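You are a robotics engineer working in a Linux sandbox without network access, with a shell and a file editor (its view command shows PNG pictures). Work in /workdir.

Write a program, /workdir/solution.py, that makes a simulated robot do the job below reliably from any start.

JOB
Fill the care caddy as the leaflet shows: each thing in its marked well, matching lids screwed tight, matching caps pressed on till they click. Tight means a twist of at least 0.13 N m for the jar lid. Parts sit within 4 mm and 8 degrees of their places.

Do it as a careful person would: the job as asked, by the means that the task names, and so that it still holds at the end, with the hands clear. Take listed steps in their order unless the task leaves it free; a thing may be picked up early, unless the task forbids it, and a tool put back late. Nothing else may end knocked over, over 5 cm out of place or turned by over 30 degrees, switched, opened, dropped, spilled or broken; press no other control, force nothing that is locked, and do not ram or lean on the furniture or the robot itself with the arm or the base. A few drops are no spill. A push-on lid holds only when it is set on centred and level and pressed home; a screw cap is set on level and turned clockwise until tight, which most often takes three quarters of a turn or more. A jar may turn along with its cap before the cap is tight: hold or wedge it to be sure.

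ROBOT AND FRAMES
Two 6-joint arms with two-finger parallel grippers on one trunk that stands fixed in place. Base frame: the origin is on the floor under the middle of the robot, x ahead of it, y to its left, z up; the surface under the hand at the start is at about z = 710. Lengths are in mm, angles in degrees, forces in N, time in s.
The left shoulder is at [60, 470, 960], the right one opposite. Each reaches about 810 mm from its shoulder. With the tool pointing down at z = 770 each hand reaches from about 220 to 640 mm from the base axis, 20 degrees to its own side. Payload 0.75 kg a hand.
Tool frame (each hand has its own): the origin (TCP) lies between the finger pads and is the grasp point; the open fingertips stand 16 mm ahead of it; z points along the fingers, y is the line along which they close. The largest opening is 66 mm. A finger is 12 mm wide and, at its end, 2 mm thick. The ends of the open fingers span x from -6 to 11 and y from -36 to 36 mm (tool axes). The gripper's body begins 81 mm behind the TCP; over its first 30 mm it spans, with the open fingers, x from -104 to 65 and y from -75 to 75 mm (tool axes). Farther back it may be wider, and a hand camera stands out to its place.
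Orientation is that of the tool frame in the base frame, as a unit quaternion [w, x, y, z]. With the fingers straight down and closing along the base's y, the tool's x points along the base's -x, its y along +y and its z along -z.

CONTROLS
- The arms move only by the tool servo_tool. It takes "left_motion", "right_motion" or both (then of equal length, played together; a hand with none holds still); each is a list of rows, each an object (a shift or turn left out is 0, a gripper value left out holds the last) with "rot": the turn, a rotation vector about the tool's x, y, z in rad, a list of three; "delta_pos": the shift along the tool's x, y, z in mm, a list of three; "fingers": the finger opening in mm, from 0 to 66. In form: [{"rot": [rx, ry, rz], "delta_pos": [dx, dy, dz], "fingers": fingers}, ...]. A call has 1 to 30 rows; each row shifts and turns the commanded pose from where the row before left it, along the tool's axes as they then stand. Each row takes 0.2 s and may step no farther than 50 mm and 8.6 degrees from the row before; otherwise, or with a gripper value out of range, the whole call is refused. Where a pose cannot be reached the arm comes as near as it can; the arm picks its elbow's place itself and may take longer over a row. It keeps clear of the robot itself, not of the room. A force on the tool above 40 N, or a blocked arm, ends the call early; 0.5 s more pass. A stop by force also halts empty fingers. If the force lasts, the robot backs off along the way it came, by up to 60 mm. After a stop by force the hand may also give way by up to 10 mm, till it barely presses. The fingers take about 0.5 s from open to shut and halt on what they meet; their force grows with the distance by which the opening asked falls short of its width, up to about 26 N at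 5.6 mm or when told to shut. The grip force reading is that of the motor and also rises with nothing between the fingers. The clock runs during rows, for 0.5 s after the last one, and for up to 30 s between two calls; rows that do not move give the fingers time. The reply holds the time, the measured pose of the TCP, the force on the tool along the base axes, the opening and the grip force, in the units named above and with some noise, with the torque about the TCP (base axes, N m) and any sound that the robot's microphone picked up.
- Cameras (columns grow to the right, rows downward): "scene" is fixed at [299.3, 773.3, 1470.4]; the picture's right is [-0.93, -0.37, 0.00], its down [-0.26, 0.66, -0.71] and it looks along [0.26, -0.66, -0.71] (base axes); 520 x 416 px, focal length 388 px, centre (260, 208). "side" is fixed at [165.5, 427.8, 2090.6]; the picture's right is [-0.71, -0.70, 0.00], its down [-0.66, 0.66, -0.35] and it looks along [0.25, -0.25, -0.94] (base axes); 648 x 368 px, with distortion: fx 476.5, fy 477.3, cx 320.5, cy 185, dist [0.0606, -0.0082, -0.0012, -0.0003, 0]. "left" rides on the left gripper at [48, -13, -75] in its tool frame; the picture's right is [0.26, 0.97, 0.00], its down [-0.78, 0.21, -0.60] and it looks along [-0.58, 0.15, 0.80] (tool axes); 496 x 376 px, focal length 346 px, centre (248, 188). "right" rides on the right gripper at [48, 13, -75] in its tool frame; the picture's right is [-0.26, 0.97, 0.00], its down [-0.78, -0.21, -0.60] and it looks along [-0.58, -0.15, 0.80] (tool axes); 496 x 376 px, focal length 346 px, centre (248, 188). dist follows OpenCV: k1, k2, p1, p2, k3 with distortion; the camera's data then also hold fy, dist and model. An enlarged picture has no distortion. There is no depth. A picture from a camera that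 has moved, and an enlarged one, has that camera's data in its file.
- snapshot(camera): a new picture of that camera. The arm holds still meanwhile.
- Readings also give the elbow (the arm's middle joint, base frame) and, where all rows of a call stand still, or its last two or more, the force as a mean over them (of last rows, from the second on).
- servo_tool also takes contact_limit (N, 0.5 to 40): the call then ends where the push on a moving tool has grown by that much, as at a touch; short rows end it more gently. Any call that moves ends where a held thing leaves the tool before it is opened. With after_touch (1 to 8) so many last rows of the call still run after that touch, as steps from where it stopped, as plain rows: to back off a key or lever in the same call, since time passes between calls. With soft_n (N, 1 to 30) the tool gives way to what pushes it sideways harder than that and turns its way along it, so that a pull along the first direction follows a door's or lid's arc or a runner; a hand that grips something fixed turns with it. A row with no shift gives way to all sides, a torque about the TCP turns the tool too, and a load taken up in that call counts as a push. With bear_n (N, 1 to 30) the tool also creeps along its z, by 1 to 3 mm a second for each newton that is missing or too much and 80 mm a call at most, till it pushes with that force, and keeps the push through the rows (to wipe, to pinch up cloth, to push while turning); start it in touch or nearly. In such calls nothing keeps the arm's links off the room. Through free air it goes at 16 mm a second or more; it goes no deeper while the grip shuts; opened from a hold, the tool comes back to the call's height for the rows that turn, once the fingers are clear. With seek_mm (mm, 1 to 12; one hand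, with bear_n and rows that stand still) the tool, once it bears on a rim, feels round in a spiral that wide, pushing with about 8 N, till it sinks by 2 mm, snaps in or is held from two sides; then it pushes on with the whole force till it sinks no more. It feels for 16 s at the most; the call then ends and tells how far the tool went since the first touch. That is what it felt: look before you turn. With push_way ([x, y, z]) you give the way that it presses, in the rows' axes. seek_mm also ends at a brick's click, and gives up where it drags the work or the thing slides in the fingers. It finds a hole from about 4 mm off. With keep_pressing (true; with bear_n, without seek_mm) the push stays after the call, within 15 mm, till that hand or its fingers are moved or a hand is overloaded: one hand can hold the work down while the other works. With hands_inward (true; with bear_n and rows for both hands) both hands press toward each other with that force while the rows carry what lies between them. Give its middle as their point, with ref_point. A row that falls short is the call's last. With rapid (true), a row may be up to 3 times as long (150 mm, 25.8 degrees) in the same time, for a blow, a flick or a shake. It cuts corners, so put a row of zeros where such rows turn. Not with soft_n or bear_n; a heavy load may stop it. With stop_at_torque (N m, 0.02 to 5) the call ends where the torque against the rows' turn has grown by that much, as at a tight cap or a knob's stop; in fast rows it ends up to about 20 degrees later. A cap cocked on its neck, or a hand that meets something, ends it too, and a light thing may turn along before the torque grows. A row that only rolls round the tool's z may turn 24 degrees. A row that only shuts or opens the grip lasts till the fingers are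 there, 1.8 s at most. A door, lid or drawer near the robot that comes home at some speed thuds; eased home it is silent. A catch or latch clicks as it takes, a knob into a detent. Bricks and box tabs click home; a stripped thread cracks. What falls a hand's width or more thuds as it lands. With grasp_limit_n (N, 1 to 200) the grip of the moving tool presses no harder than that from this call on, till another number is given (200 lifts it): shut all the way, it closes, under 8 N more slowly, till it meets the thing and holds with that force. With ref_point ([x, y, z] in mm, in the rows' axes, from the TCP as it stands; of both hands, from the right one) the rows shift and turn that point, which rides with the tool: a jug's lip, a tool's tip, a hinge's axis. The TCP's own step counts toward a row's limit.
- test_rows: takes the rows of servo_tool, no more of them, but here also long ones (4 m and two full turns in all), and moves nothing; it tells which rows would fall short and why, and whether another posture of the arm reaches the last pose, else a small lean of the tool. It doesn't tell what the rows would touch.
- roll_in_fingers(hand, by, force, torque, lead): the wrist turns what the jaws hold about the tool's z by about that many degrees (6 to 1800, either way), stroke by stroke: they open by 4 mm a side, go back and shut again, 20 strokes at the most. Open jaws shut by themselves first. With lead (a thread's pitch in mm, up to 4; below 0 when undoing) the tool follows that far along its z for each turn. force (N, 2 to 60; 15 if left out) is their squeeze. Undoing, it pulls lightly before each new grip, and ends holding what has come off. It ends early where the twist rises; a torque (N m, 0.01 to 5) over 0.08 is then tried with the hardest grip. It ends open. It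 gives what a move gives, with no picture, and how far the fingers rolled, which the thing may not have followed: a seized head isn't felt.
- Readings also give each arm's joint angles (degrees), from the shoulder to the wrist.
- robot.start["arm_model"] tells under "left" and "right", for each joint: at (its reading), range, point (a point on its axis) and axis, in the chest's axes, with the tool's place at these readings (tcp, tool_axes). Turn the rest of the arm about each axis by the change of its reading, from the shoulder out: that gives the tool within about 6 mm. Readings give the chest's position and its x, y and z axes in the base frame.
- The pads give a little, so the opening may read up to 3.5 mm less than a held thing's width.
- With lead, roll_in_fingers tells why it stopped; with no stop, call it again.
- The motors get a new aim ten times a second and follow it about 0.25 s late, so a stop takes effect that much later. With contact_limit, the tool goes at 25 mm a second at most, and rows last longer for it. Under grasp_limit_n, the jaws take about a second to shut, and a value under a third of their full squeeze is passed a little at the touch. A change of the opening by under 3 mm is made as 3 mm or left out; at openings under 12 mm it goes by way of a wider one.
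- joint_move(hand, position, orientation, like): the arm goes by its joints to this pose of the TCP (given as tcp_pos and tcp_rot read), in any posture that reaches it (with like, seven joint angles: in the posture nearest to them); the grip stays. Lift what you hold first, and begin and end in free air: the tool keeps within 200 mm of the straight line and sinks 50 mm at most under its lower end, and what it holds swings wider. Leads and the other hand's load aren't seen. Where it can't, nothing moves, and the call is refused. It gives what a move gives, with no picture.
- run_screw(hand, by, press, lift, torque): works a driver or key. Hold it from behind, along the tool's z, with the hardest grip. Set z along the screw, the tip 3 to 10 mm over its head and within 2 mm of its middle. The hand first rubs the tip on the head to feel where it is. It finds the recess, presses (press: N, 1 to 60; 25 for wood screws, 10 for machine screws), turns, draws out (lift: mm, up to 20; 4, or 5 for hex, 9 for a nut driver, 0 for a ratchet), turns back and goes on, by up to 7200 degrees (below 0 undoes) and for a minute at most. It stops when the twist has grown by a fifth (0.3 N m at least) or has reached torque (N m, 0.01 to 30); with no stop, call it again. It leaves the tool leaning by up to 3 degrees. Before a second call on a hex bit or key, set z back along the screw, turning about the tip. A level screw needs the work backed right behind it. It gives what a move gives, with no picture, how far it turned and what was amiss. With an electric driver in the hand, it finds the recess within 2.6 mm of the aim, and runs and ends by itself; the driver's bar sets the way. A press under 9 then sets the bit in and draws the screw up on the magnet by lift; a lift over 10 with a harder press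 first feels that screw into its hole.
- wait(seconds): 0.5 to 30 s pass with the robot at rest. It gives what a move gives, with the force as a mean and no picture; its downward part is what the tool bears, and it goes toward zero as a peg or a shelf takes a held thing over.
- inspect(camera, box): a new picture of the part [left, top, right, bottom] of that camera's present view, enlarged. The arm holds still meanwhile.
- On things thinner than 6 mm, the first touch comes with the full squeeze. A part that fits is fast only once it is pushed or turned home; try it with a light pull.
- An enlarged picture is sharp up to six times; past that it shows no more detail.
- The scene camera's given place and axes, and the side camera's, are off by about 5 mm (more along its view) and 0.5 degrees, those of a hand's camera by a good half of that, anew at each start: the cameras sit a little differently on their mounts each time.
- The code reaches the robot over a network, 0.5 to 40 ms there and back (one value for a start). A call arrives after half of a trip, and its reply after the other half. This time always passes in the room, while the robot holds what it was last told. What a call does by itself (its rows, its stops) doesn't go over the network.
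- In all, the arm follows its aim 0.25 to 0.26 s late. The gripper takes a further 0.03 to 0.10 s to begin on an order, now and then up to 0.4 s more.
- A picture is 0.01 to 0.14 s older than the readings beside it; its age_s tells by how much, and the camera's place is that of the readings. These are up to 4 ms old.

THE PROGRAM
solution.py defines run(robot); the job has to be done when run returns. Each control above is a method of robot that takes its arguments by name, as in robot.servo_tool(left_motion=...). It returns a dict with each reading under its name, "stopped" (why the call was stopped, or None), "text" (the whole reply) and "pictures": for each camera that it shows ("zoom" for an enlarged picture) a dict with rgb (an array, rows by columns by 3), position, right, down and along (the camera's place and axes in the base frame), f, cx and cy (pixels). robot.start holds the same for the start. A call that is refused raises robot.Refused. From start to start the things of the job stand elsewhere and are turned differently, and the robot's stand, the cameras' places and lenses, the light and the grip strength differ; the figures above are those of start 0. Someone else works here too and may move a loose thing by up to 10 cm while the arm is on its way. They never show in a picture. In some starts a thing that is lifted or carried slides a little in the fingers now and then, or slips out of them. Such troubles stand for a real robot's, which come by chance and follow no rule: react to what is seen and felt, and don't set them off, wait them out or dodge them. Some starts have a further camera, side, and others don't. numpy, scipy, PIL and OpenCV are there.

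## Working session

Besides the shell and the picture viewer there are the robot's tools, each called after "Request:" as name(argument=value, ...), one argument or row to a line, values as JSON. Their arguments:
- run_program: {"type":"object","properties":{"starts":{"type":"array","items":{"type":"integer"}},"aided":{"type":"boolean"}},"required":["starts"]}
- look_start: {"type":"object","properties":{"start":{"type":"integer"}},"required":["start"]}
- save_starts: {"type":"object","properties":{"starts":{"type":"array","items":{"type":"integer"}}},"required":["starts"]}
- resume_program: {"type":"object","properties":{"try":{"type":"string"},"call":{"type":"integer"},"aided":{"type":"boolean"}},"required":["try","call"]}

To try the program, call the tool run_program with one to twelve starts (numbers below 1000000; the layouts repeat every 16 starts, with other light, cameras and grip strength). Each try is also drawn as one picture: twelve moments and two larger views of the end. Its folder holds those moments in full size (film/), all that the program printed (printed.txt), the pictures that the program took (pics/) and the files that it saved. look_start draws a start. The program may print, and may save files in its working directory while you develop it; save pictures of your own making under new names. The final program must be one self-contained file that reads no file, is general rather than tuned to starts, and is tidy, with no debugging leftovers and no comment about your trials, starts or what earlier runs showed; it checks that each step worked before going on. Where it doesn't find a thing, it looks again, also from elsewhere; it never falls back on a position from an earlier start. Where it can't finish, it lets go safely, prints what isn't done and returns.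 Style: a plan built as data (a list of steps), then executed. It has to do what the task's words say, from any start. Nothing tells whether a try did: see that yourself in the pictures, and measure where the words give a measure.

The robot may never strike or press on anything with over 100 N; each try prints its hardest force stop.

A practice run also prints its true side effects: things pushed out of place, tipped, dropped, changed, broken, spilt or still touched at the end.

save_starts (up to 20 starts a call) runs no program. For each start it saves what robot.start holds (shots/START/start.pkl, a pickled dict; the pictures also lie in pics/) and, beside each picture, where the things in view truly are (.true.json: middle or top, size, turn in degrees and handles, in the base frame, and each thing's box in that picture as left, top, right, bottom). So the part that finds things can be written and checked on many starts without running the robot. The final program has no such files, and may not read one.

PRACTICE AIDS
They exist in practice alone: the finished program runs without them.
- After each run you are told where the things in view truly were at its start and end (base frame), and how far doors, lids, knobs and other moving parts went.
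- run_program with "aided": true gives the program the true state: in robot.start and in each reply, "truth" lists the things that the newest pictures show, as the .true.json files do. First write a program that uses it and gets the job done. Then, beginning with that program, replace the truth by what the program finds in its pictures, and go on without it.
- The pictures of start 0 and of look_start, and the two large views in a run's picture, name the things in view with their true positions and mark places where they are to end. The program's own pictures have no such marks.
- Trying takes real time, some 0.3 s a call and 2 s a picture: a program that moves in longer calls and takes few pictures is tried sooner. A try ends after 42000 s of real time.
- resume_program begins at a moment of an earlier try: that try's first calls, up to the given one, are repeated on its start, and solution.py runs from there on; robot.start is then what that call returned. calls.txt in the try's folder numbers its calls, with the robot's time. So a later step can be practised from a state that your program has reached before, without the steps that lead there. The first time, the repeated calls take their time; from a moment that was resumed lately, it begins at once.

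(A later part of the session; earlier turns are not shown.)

Request:
run_program(
  starts=[19,105,119,115,107,110,28,39],
)

```text
start 19: the program ran to its end; ended at 1650 s after 1229 calls; force stops 0; side effects: none; picture: runs/029_start19/film.png
truly, at the start (base frame, mm): care caddy middle [514.0, 50.0, 730.0], turned -90.0 degrees; cleaner bottle middle [617.0, 361.0, 763.0], turned -66.0 degrees; protector bottle middle [622.0, 291.0, 763.0], turned -83.0 degrees; freshener bottle middle [498.0, 535.0, 727.0], turned -176.0 degrees; paint dauber middle [617.0, -255.0, 755.0], turned 1.0 degrees; paint dauber middle [600.0, -165.0, 755.0], turned -90.0 degrees; paint dauber middle [600.0, -330.0, 755.0], turned -90.0 degrees; paint dauber middle [600.0, -220.0, 755.0], turned -90.0 degrees; soft sneaker brush middle [392.0, 276.0, 736.0], turned 65.0 degrees; medium sneaker brush middle [445.0, 491.0, 733.0], turned 89.0 degrees; stiff sneaker brush middle [411.0, 376.0, 736.0], turned 18.0 degrees; cream jar middle [538.0, -250.0, 738.0], turned -90.0 degrees; cream jar middle [507.0, -339.0, 738.0], turned -118.0 degrees; cream jar middle [354.0, -25.0, 737.0], turned -140.0 degrees; suede eraser middle [439.0, -423.0, 729.0], turned 94.0 degrees; spray cap middle [527.0, 420.0, 729.0], turned -90.0 degrees
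truly, at the end (base frame, mm): care caddy middle [516.0, 49.0, 730.0], turned -91.0 degrees; cleaner bottle middle [589.0, 176.0, 771.0], turned -44.0 degrees; protector bottle middle [588.0, 117.0, 771.0], turned -97.0 degrees; freshener bottle middle [586.0, 59.0, 771.0], turned 152.0 degrees; paint dauber middle [585.0, 10.0, 763.0], turned 7.0 degrees; paint dauber middle [584.0, -26.0, 763.0], turned -61.0 degrees; paint dauber middle [584.0, -62.0, 763.0], turned -63.0 degrees; paint dauber middle [583.0, -98.0, 763.0], turned -73.0 degrees; soft sneaker brush middle [526.0, 158.0, 744.0], turned 89.0 degrees; medium sneaker brush middle [524.0, 48.0, 744.0], turned -91.0 degrees; stiff sneaker brush middle [524.0, -59.0, 744.0], turned -91.0 degrees; cream jar middle [466.0, 172.0, 746.0], turned -4.0 degrees; cream jar middle [465.0, 98.0, 746.0], turned -4.0 degrees; cream jar middle [463.0, 24.0, 746.0], turned 176.0 degrees; suede eraser middle [461.0, -62.0, 743.0], turned 89.0 degrees; spray cap middle [589.0, 176.0, 811.0], turned -109.0 degrees
orange cap: the left arm was stopped: forced drop
pink cap: the left arm was stopped: forced drop
The caddy is filled.

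start 105: the program ran to its end; ended at 2049 s after 1420 calls; force stops 0; side effects: none; picture: runs/029_start105/film.png
truly, at the start (base frame, mm): care caddy middle [495.0, 136.0, 730.0], turned -88.0 degrees; cleaner bottle middle [490.0, 517.0, 763.0], turned 51.0 degrees; protector bottle middle [609.0, 387.0, 763.0], turned 108.0 degrees; freshener bottle middle [521.0, 642.0, 727.0], turned 180.0 degrees; paint dauber middle [600.0, -175.0, 755.0], turned -90.0 degrees; paint dauber middle [600.0, -65.0, 755.0], turned -90.0 degrees; paint dauber middle [600.0, -230.0, 755.0], turned -90.0 degrees; paint dauber middle [625.0, -114.0, 755.0], turned 24.0 degrees; soft sneaker brush middle [437.0, 380.0, 736.0], turned 0.0 degrees; medium sneaker brush middle [382.0, 502.0, 736.0], turned 88.0 degrees; stiff sneaker brush middle [312.0, 416.0, 723.0], turned 59.0 degrees; cream jar middle [534.0, -161.0, 738.0], turned -157.0 degrees; cream jar middle [538.0, -225.0, 738.0], turned -90.0 degrees; cream jar middle [538.0, -75.0, 738.0], turned -90.0 degrees; suede eraser middle [431.0, -164.0, 735.0], turned 58.0 degrees; spray cap middle [556.0, 507.0, 729.0], turned 163.0 degrees
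truly, at the end (base frame, mm): care caddy middle [497.0, 135.0, 730.0], turned -89.0 degrees; cleaner bottle middle [565.0, 264.0, 771.0], turned 14.0 degrees; protector bottle middle [567.0, 206.0, 771.0], turned 158.0 degrees; freshener bottle middle [501.0, 693.0, 727.0], turned 89.0 degrees; paint dauber middle [569.0, 99.0, 763.0], turned -7.0 degrees; paint dauber middle [569.0, 63.0, 763.0], turned -28.0 degrees; paint dauber middle [570.0, 28.0, 763.0], turned -110.0 degrees; paint dauber middle [571.0, -9.0, 763.0], turned 44.0 degrees; soft sneaker brush middle [504.0, 243.0, 744.0], turned -88.0 degrees; medium sneaker brush middle [507.0, 136.0, 744.0], turned -89.0 degrees; stiff sneaker brush middle [510.0, 30.0, 745.0], turned -90.0 degrees; cream jar middle [443.0, 255.0, 746.0], turned -89.0 degrees; cream jar middle [444.0, 182.0, 746.0], turned -2.0 degrees; cream jar middle [446.0, 108.0, 746.0], turned -92.0 degrees; suede eraser middle [448.0, 23.0, 743.0], turned 91.0 degrees; spray cap middle [565.0, 264.0, 811.0], turned 145.0 degrees
making room: the left arm was stopped: forced drop
yellow lid: the right arm was stopped: forced drop
freshener bottle: the left arm was stopped: forced drop
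freshener bottle: no hand can take it there
freshener bottle: no hand can take it there
freshener bottle: no hand can take it there
freshener bottle: no hand can take it there
freshener bottle: no hand can take it there
freshener bottle: no hand can take it there
freshener bottle: no hand can take it there
freshener bottle: no hand can take it there
freshener bottle: no hand can take it there
freshener bottle: no hand can take it there
freshener bottle: no hand can take it there
Not done: freshener bottle, pink cap

start 119: the program ran to its end; ended at 1639 s after 1229 calls; force stops 0; side effects: none; picture: runs/029_start119/film.png
truly, at the start (base frame, mm): care caddy middle [514.0, 0.0, 730.0], turned -90.0 degrees; cleaner bottle middle [594.0, 300.0, 763.0], turned -90.0 degrees; protector bottle middle [655.0, -83.0, 757.0], turned 180.0 degrees; freshener bottle middle [594.0, 370.0, 763.0], turned -90.0 degrees; paint dauber middle [600.0, -325.0, 755.0], turned -90.0 degrees; paint dauber middle [602.0, -198.0, 755.0], turned -7.0 degrees; paint dauber middle [511.0, -335.0, 755.0], turned 100.0 degrees; paint dauber middle [611.0, -273.0, 755.0], turned 117.0 degrees; soft sneaker brush middle [412.0, 225.0, 736.0], turned 9.0 degrees; medium sneaker brush middle [447.0, 458.0, 730.0], turned -52.0 degrees; stiff sneaker brush middle [336.0, 338.0, 733.0], turned 37.0 degrees; cream jar middle [520.0, -263.0, 738.0], turned -2.0 degrees; cream jar middle [518.0, -427.0, 736.0], turned -12.0 degrees; cream jar middle [454.0, -219.0, 738.0], turned -114.0 degrees; suede eraser middle [373.0, -372.0, 735.0], turned -141.0 degrees; spray cap middle [527.0, 370.0, 729.0], turned -90.0 degrees
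truly, at the end (base frame, mm): care caddy middle [518.0, -2.0, 730.0], turned -91.0 degrees; cleaner bottle middle [590.0, 125.0, 771.0], turned -111.0 degrees; protector bottle middle [589.0, 67.0, 771.0], turned 58.0 degrees; freshener bottle middle [588.0, 9.0, 771.0], turned -35.0 degrees; paint dauber middle [587.0, -41.0, 763.0], turned -86.0 degrees; paint dauber middle [586.0, -76.0, 763.0], turned 2.0 degrees; paint dauber middle [586.0, -113.0, 763.0], turned 105.0 degrees; paint dauber middle [587.0, -149.0, 763.0], turned 141.0 degrees; soft sneaker brush middle [528.0, 105.0, 744.0], turned -91.0 degrees; medium sneaker brush middle [527.0, -3.0, 744.0], turned 89.0 degrees; stiff sneaker brush middle [526.0, -111.0, 744.0], turned -91.0 degrees; cream jar middle [467.0, 121.0, 746.0], turned 86.0 degrees; cream jar middle [466.0, 47.0, 746.0], turned 176.0 degrees; cream jar middle [465.0, -27.0, 746.0], turned -94.0 degrees; suede eraser middle [464.0, -113.0, 743.0], turned -91.0 degrees; spray cap middle [590.0, 125.0, 811.0], turned -100.0 degrees
purple jar: the right arm was stopped: forced drop
purple jar: the right arm was stopped: forced drop
The caddy is filled.

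start 115: the program ran to its end; ended at 3002 s after 2725 calls; force stops 0; side effects: none; picture: runs/029_start115/film.png
truly, at the start (base frame, mm): care caddy middle [514.0, 50.0, 730.0], turned -90.0 degrees; cleaner bottle middle [617.0, 361.0, 763.0], turned -66.0 degrees; protector bottle middle [622.0, 291.0, 763.0], turned -83.0 degrees; freshener bottle middle [498.0, 535.0, 727.0], turned -176.0 degrees; paint dauber middle [617.0, -255.0, 755.0], turned 1.0 degrees; paint dauber middle [600.0, -165.0, 755.0], turned -90.0 degrees; paint dauber middle [600.0, -330.0, 755.0], turned -90.0 degrees; paint dauber middle [600.0, -220.0, 755.0], turned -90.0 degrees; soft sneaker brush middle [392.0, 276.0, 736.0], turned 65.0 degrees; medium sneaker brush middle [445.0, 491.0, 733.0], turned 89.0 degrees; stiff sneaker brush middle [411.0, 376.0, 736.0], turned 18.0 degrees; cream jar middle [538.0, -250.0, 738.0], turned -90.0 degrees; cream jar middle [507.0, -339.0, 738.0], turned -118.0 degrees; cream jar middle [354.0, -25.0, 737.0], turned -140.0 degrees; suede eraser middle [439.0, -423.0, 729.0], turned 94.0 degrees; spray cap middle [527.0, 420.0, 729.0], turned -90.0 degrees
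truly, at the end (base frame, mm): care caddy middle [490.0, 59.0, 730.0], turned -83.0 degrees; cleaner bottle middle [546.0, 194.0, 771.0], turned -41.0 degrees; protector bottle middle [553.0, 136.0, 771.0], turned -81.0 degrees; freshener bottle middle [559.0, 79.0, 771.0], turned 160.0 degrees; paint dauber middle [565.0, 29.0, 763.0], turned 14.0 degrees; paint dauber middle [568.0, -6.0, 763.0], turned -53.0 degrees; paint dauber middle [573.0, -43.0, 763.0], turned -57.0 degrees; paint dauber middle [577.0, -78.0, 763.0], turned -65.0 degrees; soft sneaker brush middle [491.0, 165.0, 760.0], turned 80.0 degrees; medium sneaker brush middle [499.0, 60.0, 744.0], turned -83.0 degrees; stiff sneaker brush middle [511.0, -48.0, 744.0], turned 96.0 degrees; cream jar middle [425.0, 174.0, 746.0], turned 6.0 degrees; cream jar middle [433.0, 100.0, 746.0], turned 7.0 degrees; cream jar middle [442.0, 27.0, 746.0], turned -175.0 degrees; suede eraser middle [452.0, -58.0, 743.0], turned 96.0 degrees; spray cap middle [546.0, 194.0, 811.0], turned -111.0 degrees
teal lid: it does not sit in its place
teal lid: the fingers missed it
teal lid: the fingers missed it
teal lid: the fingers missed it
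teal lid: the fingers missed it
teal lid: the fingers missed it
soft brush: it does not go in
soft brush: it does not go in
soft brush: it does not go in
soft brush: it does not go in
soft brush: it does not go in
soft brush: it does not go in
medium brush: the left arm was stopped: forced drop
orange cap: the fingers missed it
teal lid: the fingers missed it
teal lid: the fingers missed it
teal lid: the fingers missed it
teal lid: the fingers missed it
teal lid: the fingers missed it
teal lid: the fingers missed it
soft brush: it does not go in
soft brush: it does not go in
soft brush: the left arm was stopped: forced drop
soft brush: the fingers missed it
soft brush: the fingers missed it
soft brush: the fingers missed it
Not done: teal lid, soft brush

start 107: the program ran to its end; ended at 1694 s after 1311 calls; force stops 0; side effects: none; picture: runs/029_start107/film.png
truly, at the start (base frame, mm): care caddy middle [514.0, 50.0, 730.0], turned -90.0 degrees; cleaner bottle middle [525.0, 479.0, 757.0], turned -159.0 degrees; protector bottle middle [594.0, 280.0, 763.0], turned -90.0 degrees; freshener bottle middle [594.0, 420.0, 763.0], turned -90.0 degrees; paint dauber middle [543.0, -191.0, 755.0], turned -51.0 degrees; paint dauber middle [588.0, -258.0, 755.0], turned -177.0 degrees; paint dauber middle [600.0, -330.0, 755.0], turned -90.0 degrees; paint dauber middle [600.0, -220.0, 755.0], turned -90.0 degrees; soft sneaker brush middle [410.0, 280.0, 736.0], turned -41.0 degrees; medium sneaker brush middle [409.0, 533.0, 730.0], turned 10.0 degrees; stiff sneaker brush middle [320.0, 403.0, 723.0], turned -105.0 degrees; cream jar middle [538.0, -250.0, 738.0], turned -90.0 degrees; cream jar middle [538.0, -325.0, 738.0],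 turned -90.0 degrees; cream jar middle [492.0, -179.0, 738.0], turned -1.0 degrees; suede eraser middle [415.0, -454.0, 729.0], turned 141.0 degrees; spray cap middle [621.0, 359.0, 729.0], turned -84.0 degrees
truly, at the end (base frame, mm): care caddy middle [516.0, 49.0, 730.0], turned -90.0 degrees; cleaner bottle middle [586.0, 177.0, 771.0], turned 173.0 degrees; protector bottle middle [587.0, 118.0, 771.0], turned -81.0 degrees; freshener bottle middle [585.0, 61.0, 771.0], turned -106.0 degrees; paint dauber middle [586.0, 11.0, 763.0], turned 19.0 degrees; paint dauber middle [586.0, -25.0, 763.0], turned -180.0 degrees; paint dauber middle [586.0, -61.0, 763.0], turned -60.0 degrees; paint dauber middle [586.0, -97.0, 763.0], turned -72.0 degrees; soft sneaker brush middle [526.0, 157.0, 744.0], turned -90.0 degrees; medium sneaker brush middle [525.0, 49.0, 744.0], turned 90.0 degrees; stiff sneaker brush middle [526.0, -58.0, 744.0], turned 90.0 degrees; cream jar middle [464.0, 171.0, 746.0], turned -3.0 degrees; cream jar middle [464.0, 97.0, 746.0], turned -3.0 degrees; cream jar middle [464.0, 23.0, 746.0], turned 87.0 degrees; suede eraser middle [464.0, -63.0, 743.0], turned -90.0 degrees; spray cap middle [586.0, 177.0, 811.0], turned -115.0 degrees
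teal jar: the left arm was stopped: forced drop
teal jar: the left arm was stopped: forced drop
medium brush: the left arm was stopped: forced drop
suede eraser: the right arm was stopped: forced drop
The caddy is filled.

start 110: the program ran to its end; ended at 1882 s after 1452 calls; force stops 0; side effects: none; picture: runs/029_start110/film.png
truly, at the start (base frame, mm): care caddy middle [514.0, 50.0, 730.0], turned -90.0 degrees; cleaner bottle middle [594.0, 350.0, 763.0], turned -90.0 degrees; protector bottle middle [594.0, 280.0, 763.0], turned -90.0 degrees; freshener bottle middle [594.0, 420.0, 763.0], turned -90.0 degrees; paint dauber middle [531.0, -199.0, 755.0], turned 159.0 degrees; paint dauber middle [589.0, -263.0, 755.0], turned -65.0 degrees; paint dauber middle [555.0, -147.0, 755.0], turned -25.0 degrees; paint dauber middle [600.0, -220.0, 755.0], turned -90.0 degrees; soft sneaker brush middle [437.0, 280.0, 736.0], turned 0.0 degrees; medium sneaker brush middle [439.0, 358.0, 736.0], turned 143.0 degrees; stiff sneaker brush middle [332.0, 318.0, 730.0], turned 101.0 degrees; cream jar middle [538.0, -250.0, 738.0], turned -90.0 degrees; cream jar middle [538.0, -325.0, 738.0], turned -90.0 degrees; cream jar middle [319.0, -53.0, 732.0], turned -102.0 degrees; suede eraser middle [358.0, -336.0, 734.0], turned 31.0 degrees; spray cap middle [543.0, 403.0, 729.0], turned -89.0 degrees
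truly, at the end (base frame, mm): care caddy middle [514.0, 51.0, 730.0], turned -91.0 degrees; cleaner bottle middle [586.0, 178.0, 771.0], turned -118.0 degrees; protector bottle middle [585.0, 121.0, 771.0], turned -79.0 degrees; freshener bottle middle [584.0, 61.0, 771.0], turned -107.0 degrees; paint dauber middle [584.0, 12.0, 763.0], turned -18.0 degrees; paint dauber middle [583.0, -24.0, 763.0], turned -61.0 degrees; paint dauber middle [583.0, -60.0, 763.0], turned -26.0 degrees; paint dauber middle [582.0, -95.0, 763.0], turned -68.0 degrees; soft sneaker brush middle [524.0, 159.0, 744.0], turned -90.0 degrees; medium sneaker brush middle [524.0, 50.0, 744.0], turned -91.0 degrees; stiff sneaker brush middle [522.0, -56.0, 744.0], turned 89.0 degrees; cream jar middle [463.0, 173.0, 746.0], turned 0.0 degrees; cream jar middle [463.0, 100.0, 746.0], turned -3.0 degrees; cream jar middle [462.0, 26.0, 746.0], turned -94.0 degrees; suede eraser middle [460.0, -60.0, 743.0], turned -91.0 degrees; spray cap middle [586.0, 178.0, 811.0], turned -150.0 degrees
purple lid: the left arm was stopped: forced drop
purple lid: the fingers missed it
purple lid: the fingers missed it
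purple lid: the fingers missed it
purple lid: the fingers missed it
purple lid: the fingers missed it
blue dauber: the right arm was stopped: forced drop
pink cap: the left arm was stopped: forced drop
pink cap: no hand can take it there
pink cap: no hand can take it there
pink cap: no hand can take it there
pink cap: no hand can take it there
pink cap: no hand can take it there
purple lid: the fingers missed it
purple lid: the fingers missed it
purple lid: the fingers missed it
purple lid: the fingers missed it
purple lid: the fingers missed it
purple lid: the fingers missed it
pink cap: no hand can take it there
pink cap: no hand can take it there
pink cap: no hand can take it there
pink cap: no hand can take it there
pink cap: no hand can take it there
pink cap: no hand can take it there
Not done: purple lid, pink cap

start 28: the program ran to its end; ended at 1783 s after 1295 calls; force stops 0; side effects: none; picture: runs/029_start28/film.png
truly, at the start (base frame, mm): care caddy middle [514.0, 0.0, 730.0], turned -90.0 degrees; cleaner bottle middle [594.0, 300.0, 763.0], turned -90.0 degrees; protector bottle middle [607.0, 209.0, 763.0], turned 4.0 degrees; freshener bottle middle [468.0, 363.0, 763.0], turned 56.0 degrees; paint dauber middle [600.0, -325.0, 755.0], turned -90.0 degrees; paint dauber middle [549.0, -239.0, 755.0], turned -30.0 degrees; paint dauber middle [600.0, -380.0, 755.0], turned -90.0 degrees; paint dauber middle [600.0, -270.0, 755.0], turned -90.0 degrees; soft sneaker brush middle [437.0, 230.0, 736.0], turned 0.0 degrees; medium sneaker brush middle [300.0, 289.0, 730.0], turned -28.0 degrees; stiff sneaker brush middle [390.0, 454.0, 730.0], turned 176.0 degrees; cream jar middle [538.0, -300.0, 738.0], turned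 -90.0 degrees; cream jar middle [538.0, -375.0, 738.0], turned -90.0 degrees; cream jar middle [269.0, -113.0, 732.0], turned 130.0 degrees; suede eraser middle [378.0, -399.0, 735.0], turned -70.0 degrees; spray cap middle [534.0, 348.0, 729.0], turned 52.0 degrees
truly, at the end (base frame, mm): care caddy middle [517.0, -1.0, 730.0], turned -91.0 degrees; cleaner bottle middle [589.0, 126.0, 771.0], turned -104.0 degrees; protector bottle middle [589.0, 68.0, 771.0], turned 12.0 degrees; freshener bottle middle [587.0, 10.0, 771.0], turned -175.0 degrees; paint dauber middle [587.0, -39.0, 763.0], turned -44.0 degrees; paint dauber middle [658.0, -114.0, 724.0], turned 146.0 degrees; paint dauber middle [586.0, -111.0, 763.0], turned -63.0 degrees; paint dauber middle [585.0, -148.0, 763.0], turned -59.0 degrees; soft sneaker brush middle [528.0, 107.0, 744.0], turned -91.0 degrees; medium sneaker brush middle [527.0, -3.0, 745.0], turned 90.0 degrees; stiff sneaker brush middle [525.0, -108.0, 744.0], turned 89.0 degrees; cream jar middle [467.0, 122.0, 746.0], turned 176.0 degrees; cream jar middle [465.0, 49.0, 746.0], turned -91.0 degrees; cream jar middle [465.0, -26.0, 746.0], turned 86.0 degrees; suede eraser middle [464.0, -111.0, 743.0], turned 89.0 degrees; spray cap middle [589.0, 126.0, 811.0], turned 30.0 degrees
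purple jar: the purple jar is not where it was
yellow jar: the right arm was stopped: forced drop
yellow jar: the right arm was stopped: stopped in row 12 (right hand): the held thing left the tool; the commanded pose is now the measured one
black dauber: the right arm was stopped: forced drop
black dauber: no hand can take it there
black dauber: no hand can take it there
black dauber: no hand can take it there
black dauber: no hand can take it there
black dauber: no hand can take it there
black dauber: no hand can take it there
black dauber: no hand can take it there
black dauber: no hand can take it there
black dauber: no hand can take it there
black dauber: no hand can take it there
black dauber: no hand can take it there
Not done: black dauber

start 39: the program ran to its end; ended at 1646 s after 1234 calls; force stops 0; side effects: none; picture: runs/029_start39/film.png
truly, at the start (base frame, mm): care caddy middle [514.0, 0.0, 730.0], turned -90.0 degrees; cleaner bottle middle [594.0, 300.0, 763.0], turned -90.0 degrees; protector bottle middle [655.0, -83.0, 757.0], turned 180.0 degrees; freshener bottle middle [594.0, 370.0, 763.0], turned -90.0 degrees; paint dauber middle [600.0, -325.0, 755.0], turned -90.0 degrees; paint dauber middle [602.0, -198.0, 755.0], turned -7.0 degrees; paint dauber middle [511.0, -335.0, 755.0], turned 100.0 degrees; paint dauber middle [611.0, -273.0, 755.0], turned 117.0 degrees; soft sneaker brush middle [412.0, 225.0, 736.0], turned 9.0 degrees; medium sneaker brush middle [447.0, 458.0, 730.0], turned -52.0 degrees; stiff sneaker brush middle [336.0, 338.0, 733.0], turned 37.0 degrees; cream jar middle [520.0, -263.0, 738.0], turned -2.0 degrees; cream jar middle [518.0, -427.0, 736.0], turned -12.0 degrees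; cream jar middle [454.0, -219.0, 738.0], turned -114.0 degrees; suede eraser middle [373.0, -372.0, 735.0], turned -141.0 degrees; spray cap middle [527.0, 370.0, 729.0], turned -90.0 degrees
truly, at the end (base frame, mm): care caddy middle [516.0, 0.0, 730.0], turned -90.0 degrees; cleaner bottle middle [587.0, 127.0, 771.0], turned -120.0 degrees; protector bottle middle [587.0, 69.0, 771.0], turned 59.0 degrees; freshener bottle middle [587.0, 11.0, 771.0], turned -27.0 degrees; paint dauber middle [586.0, -39.0, 763.0], turned -78.0 degrees; paint dauber middle [585.0, -74.0, 763.0], turned 7.0 degrees; paint dauber middle [585.0, -111.0, 763.0], turned 123.0 degrees; paint dauber middle [585.0, -147.0, 763.0], turned 162.0 degrees; soft sneaker brush middle [526.0, 108.0, 744.0], turned -91.0 degrees; medium sneaker brush middle [526.0, -1.0, 744.0], turned 89.0 degrees; stiff sneaker brush middle [525.0, -109.0, 744.0], turned -91.0 degrees; cream jar middle [465.0, 122.0, 746.0], turned 87.0 degrees; cream jar middle [464.0, 48.0, 746.0], turned 176.0 degrees; cream jar middle [464.0, -26.0, 746.0], turned -93.0 degrees; suede eraser middle [462.0, -112.0, 743.0], turned -91.0 degrees; spray cap middle [587.0, 127.0, 811.0], turned -97.0 degrees
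black dauber: the right arm was stopped: forced drop
orange cap: the left arm was stopped: forced drop
The caddy is filled.
```

```bash
cd /workdir
grep -n "SAVE.*teal lid" -A150 runs/029_start115/log.txt | grep -v "travel\|  in \[" | head -95 | cut -d- -f2- | cut -c1-200
```

```text
303:[413 601] SAVE 413 teal lid
[413 601] hop teal lid right lean -35.0 open 58.0 None 7.88
[417 611]    caddy None 0 [0 0] [513.79  45.82 -90.21]
[417 611] check teal lid 0.56 [0.59 0.91] [-0.51  0.03 -0.38] [-0.    0.01  0.28]
[422 616] at grasp [ 0.59 -0.49 -0.34] 1.5
[424 619] closed 36.0 38 30.6 [-0.7  -1.92 -1.71]
[426 620] grip 0.61 foot [-0.61 -0.16  1.69] turn [-0.05 -0.   -0.01] w 36.0
[431 632]    held [0.73 0.61 0.61 0.55]
[431 632] grip 0.61 foot [-1.79 -0.65  0.21] turn [-0.03 -0.15  0.1 ] w 36.0
[431 632]    caddy True 0 [200.   182.     0.85] [513.52  46.02 -90.17]
[433 634]       sink [-0.32  0.49 19.31] 3.6 4.3
[434 635]       sink [ 0.91  3.48 19.53] 4.0 4.3
[435 636]       sink [-1.69  0.06 12.2 ] 1.7 4.3
[436 636]       sink [-1.78 -0.15  8.52] 3.5 4.3
[437 637]       sink [0.04 1.34 7.14] 3.0 4.3
[438 638]       sink [1.92 2.58 7.55] 3.8 4.3
[439 639]       sink [1.99 2.48 7.53] 6.3 4.3
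[440 640]       sink [1.73 2.11 7.16] 5.4 4.3
[441 640]       sink [1.25 1.26 7.34] 7.4 4.3
[442 641]       sink [0.25 0.2  7.14] 10.8 4.3
[442 641]    lowered off [0.25 0.2  7.14] rot [-0.11  0.13  0.04] F [-5.9 -6.5 10.8] M [ 0.22  0.13 -0.15] lag [-0.24  1.28  2.09 -0.24  0.11 -0.76] w 36.0
[443 644] turned 15.17 of 30 M [ 0.16 -0.1   0.04] F [11.3 12.3 -3.5] off [2.98 2.02 0.22] 36.0
[448 650]    caddy True 0 [353.   315.     0.13] [513.29  45.99 -90.17]
[448 650] in place teal lid 0.16 [0.18 0.8 ] [0.25 2.78 2.46] 0.33
[448 650] TROUBLE teal lid it does not sit in its place
[456 666]    caddy True 0 [1166.    977.      0.33] [513.42  46.06 -90.18]
[459 670]    caddy True 0 [1101.    875.      0.69] [513.43  46.08 -90.19]
[462 673]    caddy True 0 [891.   700.     1.24] [513.48  46.06 -90.19]
[462 673] in place teal lid 0.34 [0.39 0.8 ] [2.57 0.25 1.15] 0.21
[462 673] stroke left 0.0 240
[465 679]    caddy True 0 [324.   287.     0.61] [513.49  45.98 -90.19]
[472 686] at grasp [4.84 1.05 2.12] 9.1
[479 692] at grasp [ 3.17 -1.74  3.09] 11.2
[485 698] at grasp [-0.64  0.56 -1.48] 2.3
[487 700] closed 29.9 38 31.4 [ 0.16  1.33 -1.54]
[490 705] TROUBLE teal lid the fingers missed it
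[494 710] stroke left 0.0 240
[497 712]    caddy True 0 [324.   278.     2.42] [513.38  46.   -90.18]
[502 718] at grasp [ 0.23 -0.06  0.22] 3.4
[504 720] closed 29.9 38 31.2 [-0.68  0.32 -0.8 ]
[507 724] TROUBLE teal lid the fingers missed it
[511 729] stroke left 0.0 240
[514 732]    caddy True 0 [326.   284.     3.01] [513.27  46.05 -90.17]
[519 737] at grasp [ 0.94  1.76 -0.1 ] 3.1
[521 740] closed 29.9 38 31.4 [-0.03  2.57 -1.2 ]
[524 744] TROUBLE teal lid the fingers missed it
[528 749] stroke left 0.0 240
[531 752]    caddy True 0 [318.   271.     2.62] [513.2   46.09 -90.17]
[536 757] at grasp [ 0.82  1.69 -0.17] 2.9
[538 759] closed 29.9 38 30.8 [ 0.63  0.79 -0.41]
[541 764] TROUBLE teal lid the fingers missed it
[545 768] stroke left 0.0 240
[548 771]    caddy True 0 [320.   276.     0.63] [513.18  46.1  -90.16]
[553 776] at grasp [0.36 0.58 0.02] 2.3
[555 779] closed 29.9 38 30.6 [ 1.05  0.12 -0.08]
[558 783] TROUBLE teal lid the fingers missed it
[558 783] SAVE 558 yellow lid
[562 788] hop yellow lid right lean 15.0 open 58.0 None 4.17
[566 799]    caddy None 0 [0 0] [513.18  46.1  -90.16]
[566 799] check yellow lid 0.77 [0.81 0.93] [-0.38  0.39  0.18] [-0.01 -0.    0.04]
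[573 806] at grasp [ 0.84 -0.84 -0.58] 1.8
[575 809] closed 37.1 38 31.0 [ 1.55 -0.96 -0.46]
[577 810] grip 0.75 foot [-0.12  0.01  0.3 ] turn [-0.04  0.01  0.01] w 37.1
[582 820]    held [0.24 0.65 0.65 0.64]
[582 820] grip 0.65 foot [ 1.03 -0.04  5.62] turn [ 0.03 -0.59  0.01] w 36.0
[582 820]    caddy True 0 [314.   279.     2.25] [513.01  46.52 -90.11]
[585 822]    held [0.75 0.62 0.61 0.5 ]
[585 822] grip 0.62 foot [ 0.16 -0.02 -0.28] turn [-0.01  0.03  0.01] w 36.0
[585 822]    caddy True 0 [331.   293.     1.24] [513.24  46.7  -90.06]
[587 824]       sink [-0.65 -0.56 18.33] 1.5 2.4
[588 825]       sink [-0.38 -0.63 10.05] -1.3 2.4
[589 826]       sink [-0.06  0.84  7.64] 0.6 2.4
[590 827]       sink [-0.21  0.76  7.74] 1.8 2.4
[591 828]       sink [0.69 1.49 6.53] 2.4 2.4
[592 828]       sink [0.49 0.12 4.34] 4.1 2.4
[593 829]       sink [0.78 0.39 4.14] 9.6 2.4
[593 829]    lowered off [0.78 0.39 4.14] rot [ 0.05 -0.03 -0.04] F [9.3 9.5 9.6] M [-0.31  0.14 -0.04] lag [-0.29  1.07  0.73  0.   -0.4  -0.52] w 36.0
[594 833] turned 69.92 of 70 M [-0.01 -0.01  0.12] F [-10.7 -14.8   4.4] off [-0.06  0.33 -0.28] 36.0
[599 838]    caddy True 0 [586.   509.     0.22] [513.38  46.57 -90.08]
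[599 838] in place yellow lid 0.63 [0.66 0.93] [-0.23  0.28  5.12] 0.31
[599 838] stroke left 10.0 145
[603 849]    caddy True 0 [544.   439.     0.75] [513.47  46.6  -90.05]
[609 856] at grasp [-0.51 -0.9   0.58] 1.9
[611 858] closed 36.8 38 31.4 [-0.77 -0.76  0.31]
[612 868] turned 144.64 of 145 M [-0.06 -0.14  0.15] F [-15.7  14.9   2.1] off [-0.48  0.7  -0.76] 36.8
-
1857:[2314 2550] SAVE 2314 teal lid
[2314 2550] stroke left 0.0 245
[2318 2561]    caddy True 0 [270.   219.     0.46] [483.02  57.32 -81.64]
[2323 2566] at grasp [ 0.65  0.82 -0.76] 2.4
[2325 2569] closed 29.6 38 31.0 [ 0.55  0.62 -0.83]
[2328 2573] TROUBLE teal lid the fingers missed it
[2332 2578] stroke left 0.0 245
[2335 2580]    caddy True 0 [336.   271.     0.58] [482.97  57.31 -81.64]
[2340 2586] at grasp [-0.62  1.13 -1.04] 3.1
```

```bash
cd /workdir && wc -l src/* && ls runs | tail -20
```

```text
   110 src/1_geometry.py
   184 src/2_shapes.py
   277 src/3_arm.py
   329 src/4_views.py
   373 src/5_world.py
   219 src/6_plan.py
   203 src/7_looking.py
   440 src/8_job.py
  2135 total
028_start101
028_start105
028_start107
028_start110
028_start111
028_start113
028_start115
028_start119
028_start125
028_start132
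028_start141
028_start159
029_start105
029_start107
029_start110
029_start115
029_start119
029_start19
029_start28
029_start39
```

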